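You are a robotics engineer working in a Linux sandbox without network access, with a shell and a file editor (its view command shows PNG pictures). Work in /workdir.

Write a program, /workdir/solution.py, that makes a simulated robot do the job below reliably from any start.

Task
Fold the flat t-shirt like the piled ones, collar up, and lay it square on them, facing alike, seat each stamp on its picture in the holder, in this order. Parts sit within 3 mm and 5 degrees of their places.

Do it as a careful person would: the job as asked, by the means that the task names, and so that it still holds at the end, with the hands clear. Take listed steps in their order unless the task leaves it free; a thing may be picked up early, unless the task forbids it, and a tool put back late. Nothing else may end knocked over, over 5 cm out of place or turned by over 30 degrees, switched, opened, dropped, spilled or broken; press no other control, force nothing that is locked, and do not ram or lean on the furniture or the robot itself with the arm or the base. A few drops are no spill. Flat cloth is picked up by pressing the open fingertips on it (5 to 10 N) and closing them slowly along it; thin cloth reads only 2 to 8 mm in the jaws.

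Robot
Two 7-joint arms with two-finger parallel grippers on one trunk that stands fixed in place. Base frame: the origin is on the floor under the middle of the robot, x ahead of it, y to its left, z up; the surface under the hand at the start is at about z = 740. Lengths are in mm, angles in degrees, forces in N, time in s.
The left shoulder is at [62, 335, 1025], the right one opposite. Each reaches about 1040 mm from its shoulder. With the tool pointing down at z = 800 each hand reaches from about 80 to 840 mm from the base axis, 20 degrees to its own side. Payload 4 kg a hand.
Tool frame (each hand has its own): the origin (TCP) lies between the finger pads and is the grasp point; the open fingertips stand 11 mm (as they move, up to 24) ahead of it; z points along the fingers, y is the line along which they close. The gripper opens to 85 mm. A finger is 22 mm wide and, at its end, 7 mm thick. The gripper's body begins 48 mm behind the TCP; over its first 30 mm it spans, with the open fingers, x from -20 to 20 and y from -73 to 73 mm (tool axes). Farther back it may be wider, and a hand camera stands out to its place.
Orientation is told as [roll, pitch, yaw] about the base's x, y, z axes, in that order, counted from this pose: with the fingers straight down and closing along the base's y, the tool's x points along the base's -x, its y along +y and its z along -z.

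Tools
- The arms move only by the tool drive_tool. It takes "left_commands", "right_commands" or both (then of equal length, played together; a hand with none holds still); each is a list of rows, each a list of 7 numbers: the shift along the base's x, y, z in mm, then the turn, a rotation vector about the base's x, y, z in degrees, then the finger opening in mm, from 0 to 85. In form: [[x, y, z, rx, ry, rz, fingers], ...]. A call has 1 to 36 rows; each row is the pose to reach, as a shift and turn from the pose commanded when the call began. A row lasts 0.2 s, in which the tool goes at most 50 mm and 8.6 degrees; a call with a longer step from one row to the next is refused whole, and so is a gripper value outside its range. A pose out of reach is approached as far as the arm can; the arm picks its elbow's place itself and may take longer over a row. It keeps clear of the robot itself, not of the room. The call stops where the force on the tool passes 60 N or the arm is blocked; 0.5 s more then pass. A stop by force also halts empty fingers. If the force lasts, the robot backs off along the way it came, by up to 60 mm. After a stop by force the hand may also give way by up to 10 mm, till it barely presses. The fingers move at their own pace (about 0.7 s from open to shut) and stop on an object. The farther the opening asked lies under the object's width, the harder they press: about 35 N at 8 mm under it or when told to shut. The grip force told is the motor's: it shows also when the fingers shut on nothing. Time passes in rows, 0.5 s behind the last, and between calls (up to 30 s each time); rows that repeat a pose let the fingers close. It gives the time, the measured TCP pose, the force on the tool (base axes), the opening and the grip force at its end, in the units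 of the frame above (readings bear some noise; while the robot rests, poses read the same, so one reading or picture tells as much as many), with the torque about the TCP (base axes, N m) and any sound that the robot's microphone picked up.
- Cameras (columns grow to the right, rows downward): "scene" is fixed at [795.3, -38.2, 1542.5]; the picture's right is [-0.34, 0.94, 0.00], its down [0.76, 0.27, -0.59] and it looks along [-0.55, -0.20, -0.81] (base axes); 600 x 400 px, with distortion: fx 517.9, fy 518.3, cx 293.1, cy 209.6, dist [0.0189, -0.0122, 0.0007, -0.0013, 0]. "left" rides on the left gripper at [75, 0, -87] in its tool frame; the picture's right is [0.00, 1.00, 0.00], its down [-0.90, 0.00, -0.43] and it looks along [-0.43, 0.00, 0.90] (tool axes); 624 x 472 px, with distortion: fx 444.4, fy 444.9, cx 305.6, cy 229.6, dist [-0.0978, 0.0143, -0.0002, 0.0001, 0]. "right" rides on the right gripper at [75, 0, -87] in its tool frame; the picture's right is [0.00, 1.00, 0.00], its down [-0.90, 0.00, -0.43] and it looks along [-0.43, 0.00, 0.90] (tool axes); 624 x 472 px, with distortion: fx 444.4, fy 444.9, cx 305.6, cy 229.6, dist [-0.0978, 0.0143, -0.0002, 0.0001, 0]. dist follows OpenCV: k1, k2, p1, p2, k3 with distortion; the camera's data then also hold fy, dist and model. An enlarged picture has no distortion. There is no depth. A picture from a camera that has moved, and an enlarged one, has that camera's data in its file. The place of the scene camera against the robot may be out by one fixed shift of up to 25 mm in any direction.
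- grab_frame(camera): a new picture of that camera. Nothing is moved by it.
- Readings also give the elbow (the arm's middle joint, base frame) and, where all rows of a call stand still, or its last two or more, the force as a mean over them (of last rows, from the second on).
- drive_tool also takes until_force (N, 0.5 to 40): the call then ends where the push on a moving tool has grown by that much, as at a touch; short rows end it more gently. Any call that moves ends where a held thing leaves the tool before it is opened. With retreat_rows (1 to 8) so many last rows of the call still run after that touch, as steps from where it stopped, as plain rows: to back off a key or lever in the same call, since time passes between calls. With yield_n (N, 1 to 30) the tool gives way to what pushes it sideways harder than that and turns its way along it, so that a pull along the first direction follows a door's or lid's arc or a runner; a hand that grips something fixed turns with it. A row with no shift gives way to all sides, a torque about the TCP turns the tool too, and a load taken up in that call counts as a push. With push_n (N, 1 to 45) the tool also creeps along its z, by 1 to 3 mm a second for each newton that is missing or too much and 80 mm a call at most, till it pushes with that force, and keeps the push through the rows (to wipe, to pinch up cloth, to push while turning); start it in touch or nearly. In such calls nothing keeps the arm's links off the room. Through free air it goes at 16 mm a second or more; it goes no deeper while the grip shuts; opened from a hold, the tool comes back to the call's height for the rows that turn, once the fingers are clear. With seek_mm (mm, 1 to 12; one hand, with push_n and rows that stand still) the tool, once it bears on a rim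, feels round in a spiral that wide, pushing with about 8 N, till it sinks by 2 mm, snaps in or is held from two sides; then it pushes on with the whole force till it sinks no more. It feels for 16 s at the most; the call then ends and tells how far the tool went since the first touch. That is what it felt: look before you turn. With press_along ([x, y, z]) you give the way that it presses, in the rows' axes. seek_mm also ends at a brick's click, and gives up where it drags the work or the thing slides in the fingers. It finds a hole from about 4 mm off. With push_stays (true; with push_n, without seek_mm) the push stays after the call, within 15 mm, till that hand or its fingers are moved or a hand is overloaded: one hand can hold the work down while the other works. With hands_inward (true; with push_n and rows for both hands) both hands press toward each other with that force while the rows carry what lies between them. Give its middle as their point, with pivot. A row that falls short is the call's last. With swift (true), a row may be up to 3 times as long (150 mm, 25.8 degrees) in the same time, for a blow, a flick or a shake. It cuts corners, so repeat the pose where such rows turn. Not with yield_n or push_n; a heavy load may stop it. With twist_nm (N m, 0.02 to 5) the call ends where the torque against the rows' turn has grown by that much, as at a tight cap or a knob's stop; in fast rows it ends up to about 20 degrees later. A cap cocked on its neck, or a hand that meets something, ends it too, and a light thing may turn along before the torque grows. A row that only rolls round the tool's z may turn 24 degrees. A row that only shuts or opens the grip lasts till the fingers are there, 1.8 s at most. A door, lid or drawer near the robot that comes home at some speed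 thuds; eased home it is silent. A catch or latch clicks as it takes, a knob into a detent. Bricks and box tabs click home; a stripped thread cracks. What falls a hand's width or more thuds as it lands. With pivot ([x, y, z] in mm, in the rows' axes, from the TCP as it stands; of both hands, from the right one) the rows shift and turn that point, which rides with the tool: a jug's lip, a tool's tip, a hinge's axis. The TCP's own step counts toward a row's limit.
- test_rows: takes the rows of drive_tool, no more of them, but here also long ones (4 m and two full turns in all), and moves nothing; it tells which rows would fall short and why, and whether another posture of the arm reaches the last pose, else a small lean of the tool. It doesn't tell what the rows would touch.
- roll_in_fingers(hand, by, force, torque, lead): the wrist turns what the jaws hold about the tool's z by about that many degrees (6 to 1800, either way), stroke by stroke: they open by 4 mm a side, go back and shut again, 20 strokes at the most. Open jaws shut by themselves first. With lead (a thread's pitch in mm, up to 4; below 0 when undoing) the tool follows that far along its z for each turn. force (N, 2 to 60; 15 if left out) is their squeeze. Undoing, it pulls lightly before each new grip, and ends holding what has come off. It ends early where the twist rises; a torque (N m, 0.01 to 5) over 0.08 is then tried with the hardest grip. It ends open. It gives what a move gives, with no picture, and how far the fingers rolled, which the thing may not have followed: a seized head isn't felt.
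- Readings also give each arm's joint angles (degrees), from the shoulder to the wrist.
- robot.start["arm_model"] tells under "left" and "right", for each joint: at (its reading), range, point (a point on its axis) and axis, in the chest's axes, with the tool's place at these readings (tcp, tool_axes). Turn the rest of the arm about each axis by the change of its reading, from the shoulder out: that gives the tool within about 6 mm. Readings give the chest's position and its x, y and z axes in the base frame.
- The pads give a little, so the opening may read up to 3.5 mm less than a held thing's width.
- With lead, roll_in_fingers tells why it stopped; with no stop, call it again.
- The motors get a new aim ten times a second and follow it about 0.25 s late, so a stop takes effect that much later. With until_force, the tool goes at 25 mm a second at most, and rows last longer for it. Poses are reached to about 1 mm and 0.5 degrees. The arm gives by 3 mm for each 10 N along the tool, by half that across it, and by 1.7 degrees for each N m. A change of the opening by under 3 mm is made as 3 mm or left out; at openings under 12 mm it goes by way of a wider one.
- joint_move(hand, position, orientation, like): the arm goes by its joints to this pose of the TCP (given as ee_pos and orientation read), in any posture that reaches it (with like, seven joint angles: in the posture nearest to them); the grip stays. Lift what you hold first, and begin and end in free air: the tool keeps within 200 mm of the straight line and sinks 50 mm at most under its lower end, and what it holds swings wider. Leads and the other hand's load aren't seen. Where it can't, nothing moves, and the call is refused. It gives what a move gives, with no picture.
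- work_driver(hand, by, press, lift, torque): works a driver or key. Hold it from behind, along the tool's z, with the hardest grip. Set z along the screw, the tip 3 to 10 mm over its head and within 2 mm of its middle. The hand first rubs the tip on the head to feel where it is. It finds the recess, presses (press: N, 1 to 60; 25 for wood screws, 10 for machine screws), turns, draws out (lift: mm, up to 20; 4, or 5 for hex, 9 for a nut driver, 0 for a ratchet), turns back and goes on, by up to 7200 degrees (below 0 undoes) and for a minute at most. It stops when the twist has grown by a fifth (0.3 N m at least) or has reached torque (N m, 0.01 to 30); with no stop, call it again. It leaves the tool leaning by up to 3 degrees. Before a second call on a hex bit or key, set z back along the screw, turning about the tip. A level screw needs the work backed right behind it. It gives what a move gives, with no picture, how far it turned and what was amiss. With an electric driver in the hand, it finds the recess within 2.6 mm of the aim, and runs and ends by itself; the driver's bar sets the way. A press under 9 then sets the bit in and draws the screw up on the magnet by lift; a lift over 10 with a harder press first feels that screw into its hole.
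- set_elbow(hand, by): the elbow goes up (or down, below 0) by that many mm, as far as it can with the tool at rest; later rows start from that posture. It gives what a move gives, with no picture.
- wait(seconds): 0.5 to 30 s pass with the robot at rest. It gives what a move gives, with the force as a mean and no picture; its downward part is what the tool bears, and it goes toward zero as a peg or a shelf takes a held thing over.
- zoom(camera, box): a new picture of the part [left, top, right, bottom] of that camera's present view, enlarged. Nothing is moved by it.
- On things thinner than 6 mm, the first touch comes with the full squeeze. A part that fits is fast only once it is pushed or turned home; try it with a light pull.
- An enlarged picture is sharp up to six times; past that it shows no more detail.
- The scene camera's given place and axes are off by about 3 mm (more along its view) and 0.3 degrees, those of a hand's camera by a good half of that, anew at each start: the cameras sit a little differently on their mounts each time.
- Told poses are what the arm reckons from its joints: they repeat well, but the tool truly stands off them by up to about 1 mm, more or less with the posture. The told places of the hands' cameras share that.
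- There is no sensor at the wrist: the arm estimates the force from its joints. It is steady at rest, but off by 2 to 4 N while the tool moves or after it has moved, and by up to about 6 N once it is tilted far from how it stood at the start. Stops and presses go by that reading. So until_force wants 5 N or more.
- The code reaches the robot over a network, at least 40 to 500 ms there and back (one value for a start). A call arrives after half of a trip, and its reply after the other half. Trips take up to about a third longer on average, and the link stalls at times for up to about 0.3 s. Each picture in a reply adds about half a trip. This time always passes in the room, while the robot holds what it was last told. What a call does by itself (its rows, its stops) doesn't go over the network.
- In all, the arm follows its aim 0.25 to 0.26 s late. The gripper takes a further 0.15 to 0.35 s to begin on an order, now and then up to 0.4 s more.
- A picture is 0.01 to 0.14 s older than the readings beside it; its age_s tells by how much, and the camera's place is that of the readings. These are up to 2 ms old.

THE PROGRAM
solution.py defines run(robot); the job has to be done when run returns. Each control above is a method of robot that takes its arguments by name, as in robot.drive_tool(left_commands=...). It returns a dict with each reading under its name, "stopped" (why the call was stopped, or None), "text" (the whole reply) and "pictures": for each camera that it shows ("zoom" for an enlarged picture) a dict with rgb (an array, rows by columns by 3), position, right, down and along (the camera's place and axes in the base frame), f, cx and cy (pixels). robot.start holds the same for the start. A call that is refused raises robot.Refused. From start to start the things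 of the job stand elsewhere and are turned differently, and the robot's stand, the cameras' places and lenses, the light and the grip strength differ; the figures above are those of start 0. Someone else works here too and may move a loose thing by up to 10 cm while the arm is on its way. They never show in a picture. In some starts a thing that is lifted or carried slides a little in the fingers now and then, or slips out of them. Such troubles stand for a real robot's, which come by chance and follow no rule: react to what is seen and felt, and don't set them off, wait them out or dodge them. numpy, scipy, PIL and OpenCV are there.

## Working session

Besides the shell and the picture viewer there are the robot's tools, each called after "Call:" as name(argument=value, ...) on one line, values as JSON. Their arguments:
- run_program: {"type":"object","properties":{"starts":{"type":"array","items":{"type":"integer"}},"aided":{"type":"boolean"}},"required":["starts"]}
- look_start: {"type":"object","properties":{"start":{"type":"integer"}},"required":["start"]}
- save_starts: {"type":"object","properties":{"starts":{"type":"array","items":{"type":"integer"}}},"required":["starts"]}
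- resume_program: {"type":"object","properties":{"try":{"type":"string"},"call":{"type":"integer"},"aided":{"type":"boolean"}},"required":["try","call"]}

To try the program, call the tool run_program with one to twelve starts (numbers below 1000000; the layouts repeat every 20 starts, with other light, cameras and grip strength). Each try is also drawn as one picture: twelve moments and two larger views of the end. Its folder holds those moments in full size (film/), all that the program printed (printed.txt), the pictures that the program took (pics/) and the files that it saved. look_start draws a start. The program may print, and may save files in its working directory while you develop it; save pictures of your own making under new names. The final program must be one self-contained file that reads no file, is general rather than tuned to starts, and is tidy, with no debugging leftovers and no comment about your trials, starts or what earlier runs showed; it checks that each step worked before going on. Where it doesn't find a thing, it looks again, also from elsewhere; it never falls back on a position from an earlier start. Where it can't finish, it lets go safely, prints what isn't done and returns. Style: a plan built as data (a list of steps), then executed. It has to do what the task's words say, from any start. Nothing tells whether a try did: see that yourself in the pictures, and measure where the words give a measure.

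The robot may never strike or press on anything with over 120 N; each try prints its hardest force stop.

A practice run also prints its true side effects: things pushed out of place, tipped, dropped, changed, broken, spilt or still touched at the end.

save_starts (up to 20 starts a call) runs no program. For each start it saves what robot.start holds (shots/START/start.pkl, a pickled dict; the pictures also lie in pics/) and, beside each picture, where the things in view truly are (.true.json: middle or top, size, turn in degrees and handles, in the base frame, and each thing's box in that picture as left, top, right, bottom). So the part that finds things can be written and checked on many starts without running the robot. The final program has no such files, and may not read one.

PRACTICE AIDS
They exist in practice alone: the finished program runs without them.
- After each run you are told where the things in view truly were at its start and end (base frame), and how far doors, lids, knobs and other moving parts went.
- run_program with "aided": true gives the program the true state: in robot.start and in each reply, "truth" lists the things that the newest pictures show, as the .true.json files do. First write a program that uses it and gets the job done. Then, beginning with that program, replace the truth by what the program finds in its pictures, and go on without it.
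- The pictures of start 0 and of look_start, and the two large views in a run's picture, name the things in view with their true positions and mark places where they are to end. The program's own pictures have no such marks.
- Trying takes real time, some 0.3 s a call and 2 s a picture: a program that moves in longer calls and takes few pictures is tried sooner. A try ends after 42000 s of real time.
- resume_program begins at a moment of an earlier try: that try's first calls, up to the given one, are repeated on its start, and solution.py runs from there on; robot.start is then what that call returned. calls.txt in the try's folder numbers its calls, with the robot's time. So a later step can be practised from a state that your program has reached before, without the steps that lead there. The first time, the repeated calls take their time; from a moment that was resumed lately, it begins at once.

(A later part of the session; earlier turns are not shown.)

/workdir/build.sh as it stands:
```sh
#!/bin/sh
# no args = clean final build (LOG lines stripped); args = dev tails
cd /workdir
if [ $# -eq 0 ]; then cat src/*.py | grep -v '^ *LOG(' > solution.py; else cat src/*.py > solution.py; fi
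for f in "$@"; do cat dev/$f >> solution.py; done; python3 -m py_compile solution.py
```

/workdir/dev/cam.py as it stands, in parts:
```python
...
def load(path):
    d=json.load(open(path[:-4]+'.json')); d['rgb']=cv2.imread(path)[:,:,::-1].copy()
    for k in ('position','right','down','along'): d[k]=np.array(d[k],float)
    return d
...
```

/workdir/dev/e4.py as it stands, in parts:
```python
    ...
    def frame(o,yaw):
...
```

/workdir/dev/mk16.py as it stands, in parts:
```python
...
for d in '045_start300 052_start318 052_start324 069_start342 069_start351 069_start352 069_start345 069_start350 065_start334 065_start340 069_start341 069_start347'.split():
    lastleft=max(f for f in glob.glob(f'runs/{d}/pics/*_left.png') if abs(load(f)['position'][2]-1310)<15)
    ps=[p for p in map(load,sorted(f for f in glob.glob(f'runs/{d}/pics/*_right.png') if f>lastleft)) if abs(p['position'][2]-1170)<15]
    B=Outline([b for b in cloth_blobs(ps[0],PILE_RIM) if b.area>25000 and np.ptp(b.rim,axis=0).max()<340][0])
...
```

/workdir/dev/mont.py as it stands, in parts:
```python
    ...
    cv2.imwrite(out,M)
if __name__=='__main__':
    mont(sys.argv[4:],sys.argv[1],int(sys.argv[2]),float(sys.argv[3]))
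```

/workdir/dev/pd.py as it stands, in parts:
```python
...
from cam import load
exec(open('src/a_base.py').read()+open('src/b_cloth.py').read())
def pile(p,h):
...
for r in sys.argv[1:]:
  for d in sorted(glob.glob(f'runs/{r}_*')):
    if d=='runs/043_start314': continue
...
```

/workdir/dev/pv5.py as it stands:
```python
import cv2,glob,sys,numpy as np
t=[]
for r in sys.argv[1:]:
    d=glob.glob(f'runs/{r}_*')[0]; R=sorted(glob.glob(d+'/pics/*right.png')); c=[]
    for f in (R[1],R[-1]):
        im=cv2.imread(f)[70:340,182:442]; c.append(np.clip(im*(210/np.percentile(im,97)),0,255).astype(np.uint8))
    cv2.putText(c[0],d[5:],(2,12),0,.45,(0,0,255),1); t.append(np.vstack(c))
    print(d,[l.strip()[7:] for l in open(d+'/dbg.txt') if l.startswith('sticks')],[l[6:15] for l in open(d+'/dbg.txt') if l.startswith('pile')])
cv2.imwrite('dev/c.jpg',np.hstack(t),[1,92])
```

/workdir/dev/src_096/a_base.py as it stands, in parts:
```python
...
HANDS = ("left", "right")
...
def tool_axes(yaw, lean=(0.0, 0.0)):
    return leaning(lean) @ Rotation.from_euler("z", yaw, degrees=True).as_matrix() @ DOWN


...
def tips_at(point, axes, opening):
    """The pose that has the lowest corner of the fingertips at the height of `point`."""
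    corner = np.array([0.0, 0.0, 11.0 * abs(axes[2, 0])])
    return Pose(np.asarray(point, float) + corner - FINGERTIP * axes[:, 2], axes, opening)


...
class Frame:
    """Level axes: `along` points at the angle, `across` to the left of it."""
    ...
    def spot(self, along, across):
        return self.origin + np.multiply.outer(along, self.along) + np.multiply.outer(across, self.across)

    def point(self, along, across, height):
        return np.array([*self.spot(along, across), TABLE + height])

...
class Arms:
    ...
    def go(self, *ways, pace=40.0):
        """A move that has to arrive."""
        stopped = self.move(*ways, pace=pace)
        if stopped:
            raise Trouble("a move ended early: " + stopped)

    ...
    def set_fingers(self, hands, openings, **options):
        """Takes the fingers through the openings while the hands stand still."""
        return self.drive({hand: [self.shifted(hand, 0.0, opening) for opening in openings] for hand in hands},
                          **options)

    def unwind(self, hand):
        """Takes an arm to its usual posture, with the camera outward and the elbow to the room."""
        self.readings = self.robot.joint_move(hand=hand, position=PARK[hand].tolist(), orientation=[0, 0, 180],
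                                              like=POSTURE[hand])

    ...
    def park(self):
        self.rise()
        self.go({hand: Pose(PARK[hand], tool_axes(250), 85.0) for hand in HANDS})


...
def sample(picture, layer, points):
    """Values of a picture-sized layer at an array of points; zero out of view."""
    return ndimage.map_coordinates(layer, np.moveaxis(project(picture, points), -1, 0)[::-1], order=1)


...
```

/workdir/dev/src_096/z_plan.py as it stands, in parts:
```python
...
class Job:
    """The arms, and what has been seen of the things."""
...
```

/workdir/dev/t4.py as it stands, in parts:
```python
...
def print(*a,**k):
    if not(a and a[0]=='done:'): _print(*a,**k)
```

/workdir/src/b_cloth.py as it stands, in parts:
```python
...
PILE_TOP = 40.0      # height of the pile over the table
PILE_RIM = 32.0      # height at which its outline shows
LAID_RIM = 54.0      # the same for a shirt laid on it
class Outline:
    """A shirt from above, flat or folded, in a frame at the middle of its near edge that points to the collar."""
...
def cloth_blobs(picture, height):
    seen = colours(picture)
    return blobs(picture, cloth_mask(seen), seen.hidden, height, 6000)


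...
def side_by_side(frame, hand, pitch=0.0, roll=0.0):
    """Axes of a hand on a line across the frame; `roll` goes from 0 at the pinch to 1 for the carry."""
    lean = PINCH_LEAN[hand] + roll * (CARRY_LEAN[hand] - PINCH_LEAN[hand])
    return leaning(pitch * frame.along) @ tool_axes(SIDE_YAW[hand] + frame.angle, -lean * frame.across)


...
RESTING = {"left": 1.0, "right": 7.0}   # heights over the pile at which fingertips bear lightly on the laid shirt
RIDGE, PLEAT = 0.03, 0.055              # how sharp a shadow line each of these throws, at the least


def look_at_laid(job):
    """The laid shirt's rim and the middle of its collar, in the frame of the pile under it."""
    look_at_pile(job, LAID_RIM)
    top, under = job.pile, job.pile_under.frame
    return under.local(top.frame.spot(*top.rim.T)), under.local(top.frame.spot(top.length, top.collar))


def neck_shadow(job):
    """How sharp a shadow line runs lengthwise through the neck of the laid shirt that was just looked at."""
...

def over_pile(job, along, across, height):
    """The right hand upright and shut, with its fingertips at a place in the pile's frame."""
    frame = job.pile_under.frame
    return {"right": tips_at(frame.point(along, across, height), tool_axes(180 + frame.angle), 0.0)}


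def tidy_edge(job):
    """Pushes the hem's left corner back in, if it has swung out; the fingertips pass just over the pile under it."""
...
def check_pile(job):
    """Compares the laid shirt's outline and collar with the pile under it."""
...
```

View /workdir/dev/c.jpg

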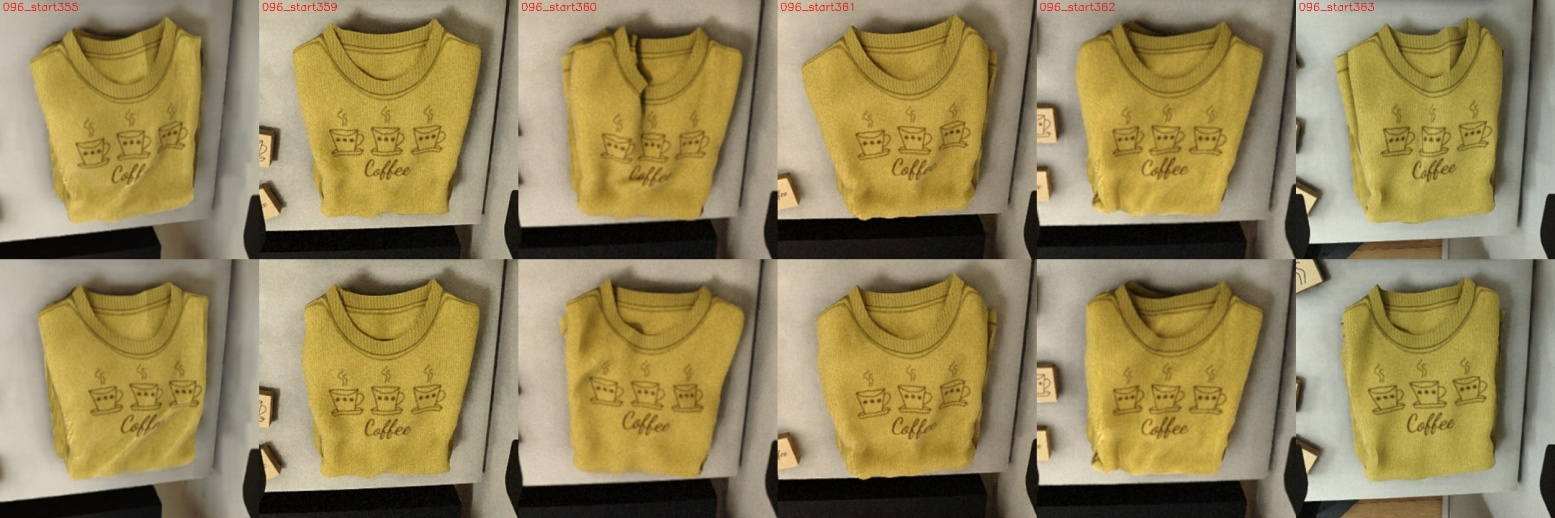

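```bash
cd /workdir && cat dev/mk16.py dev/pd.py; cat > dev/wr.py <<'E'
import sys,glob,json; sys.path.insert(0,'dev')
from cam import load
LOG=lambda *a,**k:0
exec(open('src/a_base.py').read()+open('src/b_cloth.py').read())
def views(d):
    fs=sorted(glob.glob(f'{d}/pics/*_right.png'))
    ll=[f for f in glob.glob(f'{d}/pics/*_left.png') if abs(load(f)['position'][2]-1310)<15]
    top=[load(f) for f in fs if not ll or f>max(ll)]; top=[p for p in top if abs(p['position'][2]-1170)<15]
    return (top[1] if ll else top[0]),top[-1]
def chest(p):
    top=Outline([b for b in cloth_blobs(p,54) if b.area>25000][0])
    P=np.array([[top.frame.point(u,v,LAID_RIM) for v in range(62,-63,-1)] for u in range(160,22,-1)])
    g=sample(p,p['rgb'][...,:2].mean(-1),P)
    sh=np.log(ndimage.grey_closing(ndimage.gaussian_filter(g,.7),7)+4)
    r=ndimage.gaussian_filter(sh,2.5)-ndimage.gaussian_filter(sh,9)
    return g,r
if __name__=='__main__':
  T=[]
  for d in sorted(sum((glob.glob(f'runs/{r}_*') for r in sys.argv[1:]),[])):
    c=[]
    for p in views(d):
        g,r=chest(p); s=(r.std(),np.percentile(r,99)-np.percentile(r,1))
        a=np.vstack([np.clip(g*200/np.percentile(g,90),0,255),np.clip(128+r*900,0,255)]).astype(np.uint8)
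        cv2.putText(a,'%s %.0f %.0f'%(d[-3:],1000*s[0],1000*s[1]),(1,150),0,.4,0,1); c.append(a)
    T.append(np.vstack(c))
  cv2.imwrite('dev/c.jpg',np.hstack(T),[1,90])
E
python3 dev/wr.py 096
```

```text
import sys,glob; sys.path.insert(0,'dev')
from cam import load
exec(open('src/a_base.py').read()+open('src/b_cloth.py').read())
D={}
for d in '045_start300 052_start318 052_start324 069_start342 069_start351 069_start352 069_start345 069_start350 065_start334 065_start340 069_start341 069_start347'.split():
    lastleft=max(f for f in glob.glob(f'runs/{d}/pics/*_left.png') if abs(load(f)['position'][2]-1310)<15)
    ps=[p for p in map(load,sorted(f for f in glob.glob(f'runs/{d}/pics/*_right.png') if f>lastleft)) if abs(p['position'][2]-1170)<15]
    B=Outline([b for b in cloth_blobs(ps[0],PILE_RIM) if b.area>25000 and np.ptp(b.rim,axis=0).max()<340][0])
    D[int(d[-3:])]=(B.frame.origin.round(1).tolist(),round(B.frame.angle,2),round(float(B.length),1),[B.rim.min(0).round().tolist(),B.rim.max(0).round().tolist()])
    L=open(f'runs/{d}/calls.txt').read().split('\n'); k=[i for i in range(45,len(L)-8) if all('drive' in L[i-j] for j in range(1,11)) and 'grab' in L[i]]
    print(d,[L[i-1].split()[0] for i in k])
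open('dev/t16.py','w').write('''
import os,types
D=%r
def run(robot):
    job=Job(robot); arms=job.arms
    o,a,L,rim=D[int(os.getcwd().split('start')[-1])]; F=Frame(o,a)
    job.pile=job.pile_under=types.SimpleNamespace(frame=F,length=L,rim=np.array(rim),middle=F.spot(L/2,0))
    smooth_top(job); look_at_laid(job); is_pleated(job)
'''%D)
import sys,glob,os,pickle; sys.path.insert(0,'dev')
from cam import load
exec(open('src/a_base.py').read()+open('src/b_cloth.py').read())
def pile(p,h):
    b=[b for b in cloth_blobs(p,h) if not b.cut and b.area>25000 and np.ptp(b.rim,axis=0).max()<340]
    return Outline(b[0]) if b else None
def pleat(picture, top):
    along, across = top.length - np.arange(16, 46), top.collar + np.arange(-30, 31)
    spots = top.frame.spot(along[:, None], across[None, :])
    points = np.dstack([spots, np.full(spots.shape[:2], TABLE + LAID_RIM - 6)])
    shade = np.log(sample(picture, picture["rgb"][..., :2].mean(-1), points) + 4)
    steps = np.abs(np.median(ndimage.gaussian_filter(shade, (2, 1.5), order=(0, 1)), axis=0))
    return steps.max(), across[steps.argmax()]-top.collar, shade
out=[]
for r in sys.argv[1:]:
  for d in sorted(glob.glob(f'runs/{r}_*')):
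    if d=='runs/043_start314': continue
    for f in sorted(glob.glob(d+'/pics/*_right.png'))[::-1]:
        p=load(f)
        if abs(p['position'][2]-1170)<15: break
    T=pile(p,LAID_RIM)
    if T is None: continue
    s,v,sh=pleat(p,T); u,w=np.meshgrid(T.length-np.arange(-5,100,.8),T.collar-np.arange(-60,60,.8),indexing='ij')
    P=np.dstack([T.frame.spot(u,w),np.full(u.shape,TABLE+48)]); im=np.stack([sample(p,p['rgb'][...,c].astype(np.float32),P) for c in (2,1,0)],-1)
    im=np.clip(im*200/np.percentile(im,90),0,255).astype(np.uint8).copy(); cv2.putText(im,'%s_%s %.3f'%(r,d.split('start')[1],s),(1,128),0,.42,(0,0,255),1); cv2.circle(im,(int((60-v)/.8),8),3,(255,0,0),-1)
    out.append((s,v,d[5:],im))
out.sort(key=lambda o:-o[0]); print(len(out),np.round([o[0] for o in out],3))
t=[o[3] for o in out[:27]]; t+=[t[0]*0]*(27-len(t)); cv2.imwrite('dev/c.jpg',np.vstack([np.hstack(t[i:i+9]) for i in (0,9,18)]))
```

View /workdir/dev/c.jpg

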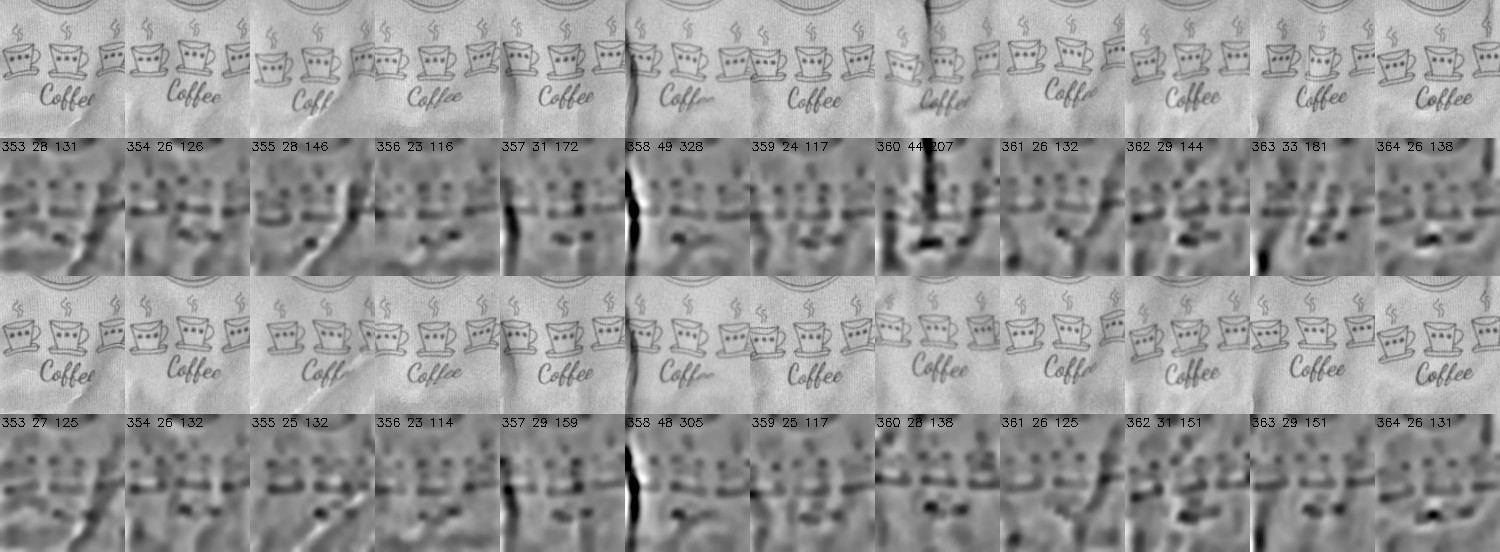

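```bash
cd /workdir && cat > dev/mk18.py <<'E'
import sys,glob; sys.path.insert(0,'dev')
from cam import load
exec(open('src/a_base.py').read()+open('src/b_cloth.py').read())
D={}
for d in sorted(sum((glob.glob(f'runs/{r}_*') for r in sys.argv[1:]),[])):
    lastleft=max(f for f in glob.glob(f'{d}/pics/*_left.png') if abs(load(f)['position'][2]-1310)<15)
    ps=[p for p in map(load,sorted(f for f in glob.glob(f'{d}/pics/*_right.png') if f>lastleft)) if abs(p['position'][2]-1170)<15]
    B=Outline([b for b in cloth_blobs(ps[0],PILE_RIM) if b.area>25000 and np.ptp(b.rim,axis=0).max()<340][0])
    D[int(d[-3:])]=(B.frame.origin.round(1).tolist(),round(B.frame.angle,2),round(float(B.length),1),[B.rim.min(0).round().tolist(),B.rim.max(0).round().tolist()])
    L=open(f'{d}/calls.txt').read().split('\n'); k=[i for i in range(45,len(L)-8) if all('drive' in L[i-j] for j in range(1,11)) and 'grab' in L[i]]
    print(d,[L[i-1].split()[0] for i in k])
open('dev/t18.py','w').write('''
import os,types
D=%r
def run(robot):
    job=Job(robot); arms=job.arms
    o,a,L,rim=D[int(os.getcwd().split('start')[-1])]; F=Frame(o,a)
    job.pile=job.pile_under=types.SimpleNamespace(frame=F,length=L,rim=np.array(rim),middle=F.spot(L/2,0))
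    smooth_top(job); tidy_edge(job); check_pile(job)
'''%D)
E
python3 dev/mk18.py 096
cat > dev/x1.py <<'E'

RIDGE=0
def stretch(job, along, collar):
    arms, frame = job.arms, job.pile_under.frame
    pitch = -12 if along < 90 else 0
    axes = {"left": side_by_side(frame, "left", pitch), "right": tool_axes(180 + frame.angle, -10 * frame.across + pitch * frame.along)}
    first = max(collar, -6)
    last = first - np.clip(first / 2, -2, 8)
    a,b=(58,68) if along<90 else (56,68) if along<150 else (50,64)
    def at(middle, apart, rise, opening=0.0):
        return {hand: tips_at(frame.point(along, middle + side * apart, PILE_TOP + RESTING[hand] + rise),
                              axes[hand], opening) for hand, side in zip(HANDS, (1, -1))}
    arms.go(at(first, a, 63), at(first, a, 25))
    arms.go(at(first, a, 0), at(last, b, 0), pace=5)
    arms.go(at(last, b, 15), pace=5)
    arms.set_fingers(HANDS, [24])
    arms.go(at(last, b, 63, 24), pace=20)
def smooth_top(job):
    _, collar = look_at_laid(job); neck_shadow(job)
    for behind in (105, 175):
        stretch(job, collar[0] - behind, collar[1])
    job.arms.park()
E
./build.sh dbg.py x1.py t18.py
```

```text
runs/096_start353 ['55']
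runs/096_start354 ['55']
runs/096_start355 ['55', '68']
runs/096_start356 ['55']
runs/096_start357 ['53']
runs/096_start358 ['55']
runs/096_start359 ['53']
runs/096_start360 ['55', '68']
runs/096_start361 ['53']
runs/096_start362 ['53']
runs/096_start363 ['55', '68']
runs/096_start364 ['55']
```

Call:
resume_program(try="096_start355", call=55, aided=true)

```text
start 355: the program ran to its end; ended at 184 s after 20 calls; force stops 0; side effects: none; picture: runs/097_start355/film.png
truly, at the start (base frame, mm): stamped yellow t-shirt middle [465.0, 82.0, 742.0], its own corners (two of the hem, then the upper outer ends) [[219.0, 226.0, 742.0], [250.0, -105.0, 742.0], [601.0, -159.0, 743.0], [556.0, 343.0, 743.0]], the middle of its top edge [667.0, 100.0, 742.0], 100% lying open; wooden coffee stamp middle [256.0, -214.0, 749.0], turned -87.0 degrees; wooden cup stamp middle [361.0, -210.0, 749.0], turned -103.0 degrees; wooden steam stamp middle [461.0, -181.0, 749.0], turned -89.0 degrees; blue stamp holder middle [560.0, -400.0, 747.0], turned -90.0 degrees; brown ink cube middle [670.0, -450.0, 749.0], turned -90.0 degrees; folded yellow t-shirt middle [365.0, -405.0, 771.0], turned -89.0 degrees; folded yellow t-shirt middle [375.0, -400.0, 750.0], turned -91.0 degrees
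truly, at the end (base frame, mm): stamped yellow t-shirt middle [366.0, -397.0, 796.0], its own corners (two of the hem, then the upper outer ends) [[474.0, -349.0, 789.0], [465.0, -417.0, 796.0], [398.0, -344.0, 802.0], [410.0, -428.0, 792.0]], the middle of its top edge [474.0, -395.0, 786.0], 25% lying open; wooden coffee stamp middle [256.0, -214.0, 749.0], turned -87.0 degrees; wooden cup stamp middle [361.0, -210.0, 749.0], turned -103.0 degrees; wooden steam stamp middle [461.0, -181.0, 749.0], turned -89.0 degrees; folded yellow t-shirt middle [365.0, -405.0, 771.0], turned -89.0 degrees; folded yellow t-shirt middle [375.0, -401.0, 750.0], turned -91.0 degrees; blue stamp holder middle [560.0, -400.0, 747.0], turned -90.0 degrees
laid shirt: edges within 9 mm and size within 5 mm of the pile's, collar 2 mm off its middle
```

Call:
resume_program(try="096_start358", call=55, aided=true)

```text
start 358: the program ran to its end; ended at 188 s after 20 calls; force stops 0; side effects: none; picture: runs/098_start358/film.png
truly, at the start (base frame, mm): stamped yellow t-shirt middle [493.0, 132.0, 742.0], its own corners (two of the hem, then the upper outer ends) [[257.0, 292.0, 742.0], [266.0, -41.0, 742.0], [615.0, -117.0, 743.0], [601.0, 388.0, 743.0]], the middle of its top edge [696.0, 138.0, 742.0], 100% lying open; wooden coffee stamp middle [252.0, -192.0, 749.0], turned -86.0 degrees; wooden cup stamp middle [333.0, -161.0, 749.0], turned -97.0 degrees; wooden steam stamp middle [419.0, -169.0, 749.0], turned -104.0 degrees; folded yellow t-shirt middle [353.0, -362.0, 771.0], turned -90.0 degrees; blue stamp holder middle [560.0, -350.0, 747.0], turned -90.0 degrees; folded yellow t-shirt middle [363.0, -358.0, 750.0], turned -92.0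 degrees; brown ink cube middle [670.0, -400.0, 749.0], turned -90.0 degrees
truly, at the end (base frame, mm): stamped yellow t-shirt middle [356.0, -358.0, 793.0], its own corners (two of the hem, then the upper outer ends) [[469.0, -322.0, 787.0], [457.0, -389.0, 790.0], [402.0, -312.0, 795.0], [383.0, -395.0, 791.0]], the middle of its top edge [465.0, -360.0, 789.0], 27% lying open; wooden coffee stamp middle [252.0, -192.0, 749.0], turned -86.0 degrees; wooden cup stamp middle [333.0, -161.0, 749.0], turned -97.0 degrees; wooden steam stamp middle [419.0, -169.0, 749.0], turned -104.0 degrees; folded yellow t-shirt middle [353.0, -362.0, 771.0], turned -90.0 degrees; folded yellow t-shirt middle [363.0, -358.0, 750.0], turned -92.0 degrees; blue stamp holder middle [560.0, -350.0, 747.0], turned -90.0 degrees; brown ink cube middle [670.0, -400.0, 749.0], turned -90.0 degrees
laid shirt: edges within 9 mm and size within 15 mm of the pile's, collar 0 mm off its middle
```

Call:
resume_program(try="096_start357", call=53, aided=true)

```text
start 357: the program ran to its end; ended at 174 s after 25 calls; force stops 0; side effects: none; picture: runs/099_start357/film.png
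truly, at the start (base frame, mm): stamped yellow t-shirt middle [539.0, 114.0, 742.0], its own corners (two of the hem, then the upper outer ends) [[306.0, 279.0, 742.0], [309.0, -54.0, 742.0], [656.0, -137.0, 743.0], [652.0, 367.0, 743.0]], the middle of its top edge [742.0, 116.0, 742.0], 100% lying open; wooden coffee stamp middle [344.0, -136.0, 749.0], turned -94.0 degrees; wooden cup stamp middle [423.0, -149.0, 749.0], turned -99.0 degrees; wooden steam stamp middle [521.0, -194.0, 749.0], turned -83.0 degrees; folded yellow t-shirt middle [465.0, -352.0, 771.0], turned -91.0 degrees; folded yellow t-shirt middle [475.0, -350.0, 750.0], turned -94.0 degrees; blue stamp holder middle [660.0, -350.0, 747.0], turned -90.0 degrees; brown ink cube middle [770.0, -400.0, 749.0], turned -90.0 degrees
truly, at the end (base frame, mm): stamped yellow t-shirt middle [465.0, -347.0, 794.0], its own corners (two of the hem, then the upper outer ends) [[569.0, -320.0, 787.0], [563.0, -375.0, 792.0], [526.0, -308.0, 795.0], [484.0, -353.0, 803.0]], the middle of its top edge [574.0, -346.0, 788.0], 27% lying open; wooden coffee stamp middle [344.0, -136.0, 749.0], turned -94.0 degrees; wooden cup stamp middle [423.0, -149.0, 749.0], turned -99.0 degrees; wooden steam stamp middle [521.0, -194.0, 749.0], turned -83.0 degrees; folded yellow t-shirt middle [465.0, -352.0, 771.0], turned -91.0 degrees; folded yellow t-shirt middle [475.0, -350.0, 750.0], turned -94.0 degrees; blue stamp holder middle [660.0, -350.0, 747.0], turned -90.0 degrees; brown ink cube middle [770.0, -400.0, 749.0], turned -90.0 degrees
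laid shirt: edges within 8 mm and size within 11 mm of the pile's, collar 9 mm off its middle
```

Call:
resume_program(try="096_start361", call=53, aided=true)

```text
start 361: the program ran to its end; ended at 200 s after 25 calls; force stops 0; side effects: none; picture: runs/100_start361/film.png
truly, at the start (base frame, mm): stamped yellow t-shirt middle [474.0, 112.0, 742.0], its own corners (two of the hem, then the upper outer ends) [[244.0, 280.0, 742.0], [241.0, -52.0, 742.0], [587.0, -141.0, 743.0], [591.0, 363.0, 743.0]], the middle of its top edge [677.0, 110.0, 742.0], 100% lying open; wooden coffee stamp middle [253.0, -170.0, 749.0], turned -78.0 degrees; wooden cup stamp middle [351.0, -132.0, 749.0], turned -97.0 degrees; wooden steam stamp middle [457.0, -132.0, 749.0], turned -97.0 degrees; folded yellow t-shirt middle [344.0, -342.0, 771.0], turned -89.0 degrees; folded yellow t-shirt middle [354.0, -338.0, 750.0], turned -92.0 degrees; blue stamp holder middle [560.0, -350.0, 747.0], turned -90.0 degrees; brown ink cube middle [670.0, -400.0, 749.0], turned -90.0 degrees
truly, at the end (base frame, mm): stamped yellow t-shirt middle [352.0, -339.0, 794.0], its own corners (two of the hem, then the upper outer ends) [[452.0, -287.0, 781.0], [453.0, -387.0, 789.0], [409.0, -285.0, 804.0], [407.0, -365.0, 787.0]], the middle of its top edge [462.0, -339.0, 780.0], 27% lying open; wooden coffee stamp middle [253.0, -170.0, 749.0], turned -78.0 degrees; wooden cup stamp middle [351.0, -132.0, 749.0], turned -97.0 degrees; wooden steam stamp middle [457.0, -132.0, 749.0], turned -97.0 degrees; folded yellow t-shirt middle [342.0, -347.0, 771.0], turned -92.0 degrees; blue stamp holder middle [560.0, -350.0, 747.0], turned -90.0 degrees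; brown ink cube middle [670.0, -400.0, 749.0], turned -90.0 degrees
laid shirt: edges within 14 mm and size within 18 mm of the pile's, collar 8 mm off its middle
```

```bash
cd /workdir && python3 dev/pv5.py 097 098 099 100; grep stretch runs/100*/dbg.txt runs/097*/dbg.txt -h | cut -c1-150
```

```text
runs/097_start355 ['pleat 0.044', 'out 9 at 191, collar 9', 'pleat 0.030'] ['233 x 183', '230 x 184', '230 x 184']
runs/098_start358 ['pleat 0.011', 'out 9 at 193, collar 1', 'pleat 0.007'] ['230 x 193', '227 x 199', '226 x 200']
runs/099_start357 ['pleat 0.014', 'out 13 at 163, collar 8', 'out 7 at 192, collar 7', 'pleat 0.006'] ['233 x 203', '228 x 200', '231 x 196', '230 x 196']
runs/100_start361 ['pleat 0.007', 'out 20 at 183, collar 15', 'out 5 at 128, collar -1', 'pleat 0.009'] ['239 x 206', '229 x 208', '232 x 199', '232 x 199']
  #stretch t160 w878 l 376 -283 812 F 0 0 2 op 0.0 E 260 90 1307 j7 -126 | r 378 -395 811 F 1 -1 1 op 0.0 E 229 -238 1399 j7 24 
  #stretch t163 w914 l 375 -277 794 F -1 -4 8 op 0.0 E 270 91 1301 j7 -124 | r 380 -405 789 F 0 6 7 op 0.0 E 254 -248 1389 j7 28 
  #stretch t165 w938 l 375 -267 794 F -1 -3 4 op 0.0 E 266 93 1305 j7 -124 | r 378 -409 800 F 1 1 -1 op 0.0 E 244 -248 1394 j7 26 
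  #stretch t166 w962 l 376 -266 794 F 0 -1 5 op 24.0 E 266 93 1305 j7 -124 | r 379 -410 800 F 1 1 0 op 24.0 E 246 -243 1392 j7 28 
  #stretch t168 w977 l 375 -272 847 F -0 1 2 op 24.0 E 244 105 1329 j7 -127 | r 379 -408 850 F 0 -1 -0 op 24.0 E 197 -246 1414 j7 22 
  #stretch t170 w986 l 306 -282 812 F -1 1 2 op 0.0 E 273 99 1305 j7 -126 | r 309 -398 815 F -0 -1 1 op 0.0 E 236 -226 1393 j7 22 
  #stretch t173 w1020 l 307 -278 793 F -1 -3 9 op 0.0 E 282 98 1297 j7 -124 | r 309 -407 790 F 1 2 7 op 0.0 E 262 -235 1381 j7 27 
  #stretch t174 w1040 l 304 -269 794 F -1 0 3 op 0.0 E 280 100 1301 j7 -124 | r 309 -412 804 F 2 -0 -0 op 0.0 E 251 -232 1387 j7 24 
  #stretch t176 w1057 l 304 -270 795 F -0 0 2 op 24.0 E 281 101 1300 j7 -124 | r 309 -412 804 F 2 -0 -0 op 24.0 E 252 -232 1386 j7 24 
  #stretch t177 w1071 l 306 -273 848 F 0 1 1 op 24.0 E 254 113 1328 j7 -129 | r 309 -410 852 F 1 -1 1 op 24.0 E 201 -240 1411 j7 21 
  #stretch t157 w762 l 385 -336 812 F -1 1 -1 op 0.0 E 251 52 1277 j7 -131 | r 387 -449 812 F -1 0 0 op 0.0 E 247 -273 1397 j7 30 
  #stretch t160 w819 l 385 -332 792 F -0 -2 6 op 0.0 E 260 53 1271 j7 -128 | r 388 -462 789 F -0 8 7 op 0.0 E 271 -293 1387 j7 35 
  #stretch t161 w843 l 384 -326 795 F -1 -1 -1 op 0.0 E 258 54 1273 j7 -129 | r 387 -469 799 F -0 1 -1 op 0.0 E 263 -290 1391 j7 34 
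  #stretch t163 w860 l 384 -326 796 F -1 -0 -1 op 23.9 E 257 54 1273 j7 -129 | r 387 -469 799 F -0 1 -2 op 23.9 E 263 -290 1391 j7 34 
  #stretch t164 w872 l 384 -329 849 F -2 -0 1 op 23.9 E 241 66 1298 j7 -132 | r 387 -465 850 F -0 -0 -1 op 23.9 E 218 -279 1411 j7 30 
  #stretch t166 w877 l 315 -336 811 F -1 0 -0 op 0.0 E 265 62 1275 j7 -132 | r 317 -452 814 F -1 1 -1 op 0.0 E 256 -262 1391 j7 28 
  #stretch t168 w908 l 315 -331 789 F -1 -1 4 op 0.0 E 274 60 1266 j7 -129 | r 317 -464 791 F -0 6 6 op 0.0 E 282 -275 1378 j7 32 
  #stretch t170 w926 l 315 -330 798 F -1 -0 0 op 0.0 E 267 61 1273 j7 -130 | r 317 -469 803 F -0 1 -1 op 0.0 E 272 -275 1384 j7 31 
  #stretch t171 w938 l 315 -330 798 F -1 -0 0 op 23.9 E 267 61 1273 j7 -130 | r 317 -468 803 F 0 1 -1 op 23.9 E 272 -275 1384 j7 31 
  #stretch t173 w948 l 315 -331 849 F -1 -0 0 op 23.9 E 252 73 1297 j7 -134 | r 318 -467 853 F -0 1 -2 op 23.9 E 225 -270 1407 j7 28 
```

View /workdir/dev/c.jpg

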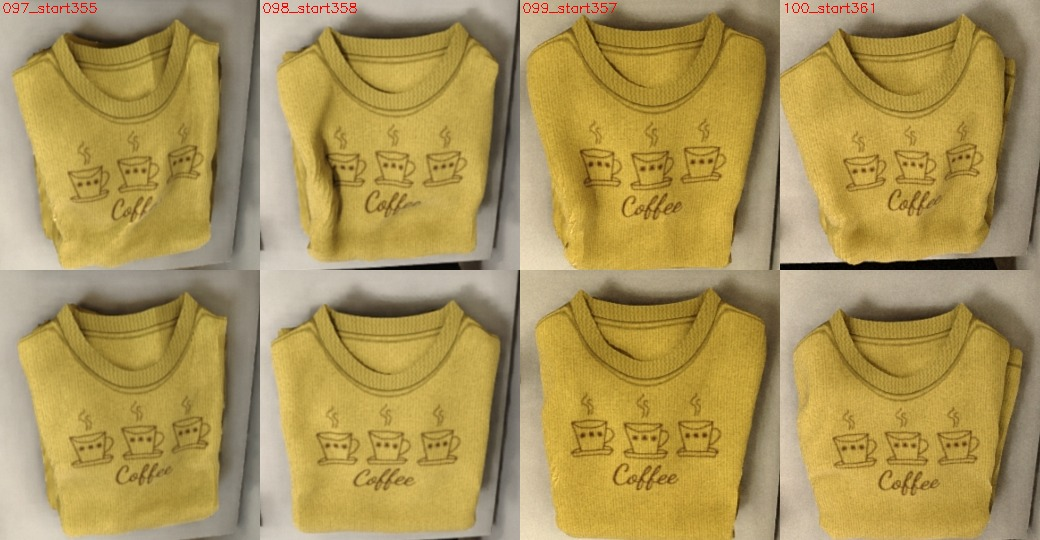

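```bash
cd /workdir && python3 - <<'E'
p='src/b_cloth.py'; s=open(p).read()
s=s.replace('''RIDGE, PLEAT = 0.03, 0.055              # how sharp a shadow line each of these throws, at the least
''','''RIDGE, PLEAT = 0.03, 0.055              # how sharp a shadow line each of these throws, at the least

# A stroke across the shirt: how far behind the collar, each hand's first and last distance from the middle, their pitch.
Stroke = namedtuple("Stroke", "behind first last pitch")
SHOULDERS, CHEST, WAIST = Stroke(38, 50, 64, 0), Stroke(105, 55, 68, 0), Stroke(175, 58, 68, -12)
''')
old=s[s.index('def stretch('):s.index('def over_pile(')]
new='''def stretch(job, collar, stroke):
    """Rests the shut fingertips near both sides of the laid shirt and draws them apart, centring it as they go.

    The hands lean away from the wall, and they open as they leave, in case they have nipped the cloth.
    """
    arms, frame = job.arms, job.pile_under.frame
    axes = {"left": side_by_side(frame, "left", stroke.pitch),
            "right": tool_axes(180 + frame.angle, stroke.pitch * frame.along - 10 * frame.across)}
    along, middle = collar[0] - stroke.behind, max(collar[1] * (1 - stroke.behind / 300), -6)
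    centred = middle - np.clip(middle / 2, -2, 6)

    def at(across, apart, rise, opening=0.0):
        return {hand: tips_at(frame.point(along, across + side * apart, PILE_TOP + RESTING[hand] + rise),
                              axes[hand], opening) for hand, side in zip(HANDS, (1, -1))}
    arms.go(at(middle, stroke.first, 63), at(middle, stroke.first, 25))
    arms.go(at(middle, stroke.first, 0), at(centred, stroke.last, 0), at(centred, stroke.last, 24), pace=5)
    arms.set_fingers(HANDS, [24])
    arms.go(at(middle, stroke.first, 63, 34), pace=20)


def smooth_top(job):
    """Draws the wrinkles out of the laid shirt's body, and out of its shoulders while its neck shows one."""
    for least, if_creased, otherwise in ((RIDGE, [SHOULDERS, CHEST, WAIST], [CHEST, WAIST]),
                                         (PLEAT, [SHOULDERS, CHEST], [])):
        _, collar = look_at_laid(job)
        strokes = if_creased if neck_shadow(job) > least else otherwise
        if not strokes or np.abs(collar - [job.pile_under.length, 0]).max() > 35:
            return
        for stroke in strokes:
            stretch(job, collar, stroke)
        job.arms.park()


'''
s=s.replace(old,new)
open(p,'w').write(s)
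E
./build.sh dbg.py t18.py; awk 'length>120' src/*.py
```

```text
# A stroke across the shirt: how far behind the collar, each hand's first and last distance from the middle, their pitch.
```

Call:
resume_program(try="097_start355", call=55, aided=true)

```text
start 355: the program ran to its end; ended at 205 s after 30 calls; force stops 0; side effects: none; picture: runs/101_start355/film.png
truly, at the start (base frame, mm): stamped yellow t-shirt middle [465.0, 82.0, 742.0], its own corners (two of the hem, then the upper outer ends) [[219.0, 226.0, 742.0], [250.0, -105.0, 742.0], [601.0, -159.0, 743.0], [556.0, 343.0, 743.0]], the middle of its top edge [667.0, 100.0, 742.0], 100% lying open; wooden coffee stamp middle [256.0, -214.0, 749.0], turned -87.0 degrees; wooden cup stamp middle [361.0, -210.0, 749.0], turned -103.0 degrees; wooden steam stamp middle [461.0, -181.0, 749.0], turned -89.0 degrees; blue stamp holder middle [560.0, -400.0, 747.0], turned -90.0 degrees; brown ink cube middle [670.0, -450.0, 749.0], turned -90.0 degrees; folded yellow t-shirt middle [365.0, -405.0, 771.0], turned -89.0 degrees; folded yellow t-shirt middle [375.0, -400.0, 750.0], turned -91.0 degrees
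truly, at the end (base frame, mm): stamped yellow t-shirt middle [367.0, -396.0, 795.0], its own corners (two of the hem, then the upper outer ends) [[475.0, -352.0, 792.0], [465.0, -415.0, 790.0], [400.0, -343.0, 803.0], [411.0, -428.0, 791.0]], the middle of its top edge [473.0, -391.0, 783.0], 24% lying open; wooden coffee stamp middle [256.0, -214.0, 749.0], turned -87.0 degrees; wooden cup stamp middle [361.0, -210.0, 749.0], turned -103.0 degrees; wooden steam stamp middle [461.0, -181.0, 749.0], turned -89.0 degrees; folded yellow t-shirt middle [365.0, -405.0, 771.0], turned -89.0 degrees; folded yellow t-shirt middle [375.0, -400.0, 750.0], turned -91.0 degrees; blue stamp holder middle [560.0, -400.0, 747.0], turned -90.0 degrees
laid shirt: edges within 11 mm and size within 11 mm of the pile's, collar 4 mm off its middle
```

Call:
resume_program(try="098_start358", call=55, aided=true)

```text
start 358: the program ran to its end; ended at 190 s after 21 calls; force stops 0; side effects: none; picture: runs/102_start358/film.png
truly, at the start (base frame, mm): stamped yellow t-shirt middle [493.0, 132.0, 742.0], its own corners (two of the hem, then the upper outer ends) [[257.0, 292.0, 742.0], [266.0, -41.0, 742.0], [615.0, -117.0, 743.0], [601.0, 388.0, 743.0]], the middle of its top edge [696.0, 138.0, 742.0], 100% lying open; wooden coffee stamp middle [252.0, -192.0, 749.0], turned -86.0 degrees; wooden cup stamp middle [333.0, -161.0, 749.0], turned -97.0 degrees; wooden steam stamp middle [419.0, -169.0, 749.0], turned -104.0 degrees; folded yellow t-shirt middle [353.0, -362.0, 771.0], turned -90.0 degrees; blue stamp holder middle [560.0, -350.0, 747.0], turned -90.0 degrees; folded yellow t-shirt middle [363.0, -358.0, 750.0], turned -92.0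 degrees; brown ink cube middle [670.0, -400.0, 749.0], turned -90.0 degrees
truly, at the end (base frame, mm): stamped yellow t-shirt middle [355.0, -360.0, 794.0], its own corners (two of the hem, then the upper outer ends) [[467.0, -325.0, 788.0], [457.0, -391.0, 790.0], [402.0, -313.0, 795.0], [382.0, -396.0, 792.0]], the middle of its top edge [464.0, -361.0, 789.0], 27% lying open; wooden coffee stamp middle [252.0, -192.0, 749.0], turned -86.0 degrees; wooden cup stamp middle [333.0, -161.0, 749.0], turned -97.0 degrees; wooden steam stamp middle [419.0, -169.0, 749.0], turned -104.0 degrees; folded yellow t-shirt middle [353.0, -362.0, 771.0], turned -90.0 degrees; folded yellow t-shirt middle [363.0, -358.0, 750.0], turned -92.0 degrees; blue stamp holder middle [560.0, -350.0, 747.0], turned -90.0 degrees; brown ink cube middle [670.0, -400.0, 749.0], turned -90.0 degrees
laid shirt: edges within 7 mm and size within 9 mm of the pile's, collar 0 mm off its middle
```

Call:
resume_program(try="096_start360", call=55, aided=true)

```text
start 360: the program ran to its end; ended at 225 s after 30 calls; force stops 0; side effects: none; picture: runs/103_start360/film.png
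truly, at the start (base frame, mm): stamped yellow t-shirt middle [465.0, 134.0, 742.0], its own corners (two of the hem, then the upper outer ends) [[227.0, 291.0, 742.0], [240.0, -41.0, 742.0], [590.0, -113.0, 743.0], [570.0, 391.0, 743.0]], the middle of its top edge [668.0, 142.0, 742.0], 100% lying open; wooden coffee stamp middle [284.0, -156.0, 749.0], turned -69.0 degrees; wooden cup stamp middle [356.0, -164.0, 749.0], turned -75.0 degrees; wooden steam stamp middle [457.0, -136.0, 749.0], turned -107.0 degrees; folded yellow t-shirt middle [352.0, -352.0, 771.0], turned -93.0 degrees; blue stamp holder middle [560.0, -350.0, 747.0], turned -90.0 degrees; folded yellow t-shirt middle [362.0, -353.0, 750.0], turned -96.0 degrees; brown ink cube middle [670.0, -400.0, 749.0], turned -90.0 degrees
truly, at the end (base frame, mm): stamped yellow t-shirt middle [356.0, -349.0, 795.0], its own corners (two of the hem, then the upper outer ends) [[465.0, -305.0, 787.0], [442.0, -391.0, 790.0], [415.0, -304.0, 800.0], [390.0, -400.0, 791.0]], the middle of its top edge [465.0, -368.0, 781.0], 26% lying open; wooden coffee stamp middle [284.0, -156.0, 749.0], turned -69.0 degrees; wooden cup stamp middle [356.0, -164.0, 749.0], turned -75.0 degrees; wooden steam stamp middle [457.0, -136.0, 749.0], turned -107.0 degrees; folded yellow t-shirt middle [349.0, -356.0, 771.0], turned -96.0 degrees; folded yellow t-shirt middle [359.0, -358.0, 750.0], turned -99.0 degrees; blue stamp holder middle [560.0, -350.0, 747.0], turned -90.0 degrees
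laid shirt: edges within 15 mm and size within 15 mm of the pile's, collar 0 mm off its middle
```

Call:
resume_program(try="096_start364", call=55, aided=true)

```text
start 364: the program ran to its end; ended at 165 s after 21 calls; force stops 0; side effects: none; picture: runs/104_start364/film.png
truly, at the start (base frame, mm): stamped yellow t-shirt middle [490.0, 140.0, 742.0], its own corners (two of the hem, then the upper outer ends) [[258.0, 306.0, 742.0], [259.0, -27.0, 742.0], [606.0, -112.0, 743.0], [604.0, 393.0, 743.0]], the middle of its top edge [693.0, 141.0, 742.0], 100% lying open; wooden coffee stamp middle [259.0, -128.0, 749.0], turned -92.0 degrees; wooden cup stamp middle [373.0, -185.0, 749.0], turned -91.0 degrees; wooden steam stamp middle [453.0, -160.0, 749.0], turned -83.0 degrees; folded yellow t-shirt middle [359.0, -355.0, 771.0], turned -84.0 degrees; blue stamp holder middle [560.0, -350.0, 747.0], turned -90.0 degrees; folded yellow t-shirt middle [371.0, -347.0, 750.0], turned -87.0 degrees; brown ink cube middle [670.0, -400.0, 749.0], turned -90.0 degrees
truly, at the end (base frame, mm): stamped yellow t-shirt middle [362.0, -353.0, 795.0], its own corners (two of the hem, then the upper outer ends) [[450.0, -289.0, 783.0], [466.0, -367.0, 790.0], [384.0, -288.0, 798.0], [416.0, -404.0, 792.0]], the middle of its top edge [472.0, -334.0, 783.0], 25% lying open; wooden coffee stamp middle [259.0, -128.0, 749.0], turned -92.0 degrees; wooden cup stamp middle [373.0, -185.0, 749.0], turned -91.0 degrees; wooden steam stamp middle [453.0, -160.0, 749.0], turned -83.0 degrees; folded yellow t-shirt middle [359.0, -355.0, 771.0], turned -84.0 degrees; folded yellow t-shirt middle [371.0, -347.0, 750.0], turned -87.0 degrees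; blue stamp holder middle [560.0, -350.0, 747.0], turned -90.0 degrees
laid shirt: edges within 14 mm and size within 18 mm of the pile's, collar 3 mm off its middle
```

```bash
cd /workdir && python3 dev/pv5.py 101 102 103 104; cut -c1-140 runs/103*/dbg.txt | grep -v 'rise\|park\|find_'; grep -h '^pile\|tidy' runs/100*/dbg.txt | cut -c1-100
```

```text
runs/101_start355 ['pleat 0.045', 'pleat 0.011', 'out 12 at 195, collar 13', 'out -0 at 138, collar 10', 'pleat 0.016'] ['232 x 183', '227 x 185', '227 x 186', '227 x 175', '228 x 175']
runs/102_start358 ['pleat 0.010', 'pleat 0.008', 'out 7 at 195, collar -1', 'pleat 0.007'] ['230 x 193', '228 x 195', '227 x 194', '227 x 194']
runs/103_start360 ['pleat 0.190', 'pleat 0.006', 'out 11 at 191, collar -0', 'out 6 at 194, collar -10', 'pleat 0.007'] ['232 x 191', '229 x 201', '228 x 201', '231 x 199', '231 x 199']
runs/104_start364 ['pleat 0.020', 'pleat 0.027', 'out 8 at 195, collar 15', 'pleat 0.030'] ['235 x 185', '230 x 181', '230 x 182', '230 x 182']
pile: 232 x 191 mm at 364, -353, turned -5.4 degrees
sticks pleat 0.190
  #stretch t173 w925 l 445 -313 811 F 1 -0 2 op 0.0 E 293 68 1258 j7 -121 | r 439 -413 812 F -2 1 0 op 0.0 E 272 -233 1375 j7 23 
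  #stretch t177 w965 l 446 -297 811 F 0 1 1 op 0.0 E 297 81 1267 j7 -118 | r 439 -425 811 F -2 2 -0 op 0.0 E 276 -241 1375 j7 25 
  #stretch t179 w972 l 446 -297 811 F 1 1 1 op 23.9 E 297 81 1267 j7 -118 | r 438 -425 811 F -2 2 -0 op 23.9 E 276 -241 1375 j7 25 
  #stretch t180 w981 l 446 -313 850 F 2 0 1 op 34.0 E 282 75 1275 j7 -123 | r 439 -412 849 F -2 1 -1 op 34.0 E 244 -236 1391 j7 20 
  #stretch t182 w991 l 378 -302 811 F 0 1 1 op 0.0 E 264 77 1292 j7 -120 | r 372 -413 812 F -1 2 -2 op 0.0 E 234 -241 1397 j7 23 
  #stretch t187 w1039 l 379 -288 810 F 1 -1 1 op 0.0 E 265 84 1298 j7 -119 | r 371 -423 811 F 0 -1 -0 op 0.0 E 238 -251 1398 j7 25 
  #stretch t188 w1046 l 379 -288 810 F 1 -1 1 op 23.9 E 265 84 1298 j7 -119 | r 371 -423 811 F 1 -1 -0 op 23.9 E 237 -251 1398 j7 25 
  #stretch t190 w1055 l 379 -303 850 F 1 0 2 op 34.0 E 248 83 1309 j7 -123 | r 372 -412 850 F -2 2 -1 op 34.0 E 197 -245 1413 j7 20 
  #stretch t192 w1060 l 309 -293 811 F 1 -0 2 op 0.0 E 273 86 1294 j7 -122 | r 301 -410 814 F 0 0 0 op 0.0 E 242 -233 1392 j7 22 
  #stretch t195 w1102 l 310 -283 810 F 1 -1 0 op 0.0 E 275 92 1297 j7 -120 | r 302 -418 814 F -3 0 0 op 0.0 E 243 -239 1393 j7 23 
  #stretch t197 w1118 l 310 -283 810 F 1 -1 1 op 23.9 E 275 92 1297 j7 -120 | r 302 -418 813 F -3 0 -0 op 23.9 E 243 -239 1393 j7 23 
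  #stretch t198 w1130 l 309 -295 849 F -0 0 1 op 34.0 E 257 92 1311 j7 -125 | r 302 -410 853 F -2 0 -1 op 34.0 E 204 -239 1410 j7 18 
pile: 229 x 201 mm at 368, -349, turned -4.1 degrees
sticks pleat 0.006
pile: 228 x 201 mm at 367, -349, turned -4.1 degrees
sticks out 11 at 191, collar -0
  #tidy_edg t214 w1141 r 433 -229 785 F -1 -1 -2 op 0.0 E 249 -177 1368 j7 15 
  #tidy_edg t216 w1156 r 431 -268 786 F 0 3 0 op 0.0 E 258 -201 1373 j7 20 
  #tidy_edg t219 w1169 r 434 -230 890 F -2 0 -2 op 0.0 E 180 -203 1408 j7 4 
pile: 231 x 199 mm at 366, -355, turned -7.6 degrees
sticks out 6 at 194, collar -10
pile: 231 x 199 mm at 366, -355, turned -7.6 degrees
sticks pleat 0.007
pile: 239 x 206 mm at 362, -337, turned 3.7 degrees
pile: 229 x 208 mm at 367, -334, turned 3.6 degrees
  #tidy_edg t189 w1079 r 409 -203 785 F 1 -1 1 op 0.0 E 229 -171 1376 j7 13 
  #tidy_edg t192 w1099 r 411 -252 785 F 1 2 1 op 0.0 E 245 -202 1380 j7 21 
  #tidy_edg t195 w1110 r 409 -203 891 F 1 1 1 op 0.0 E 159 -209 1415 j7 1 
pile: 232 x 199 mm at 366, -343, turned -2.1 degrees
pile: 232 x 199 mm at 366, -343, turned -2.0 degrees
```

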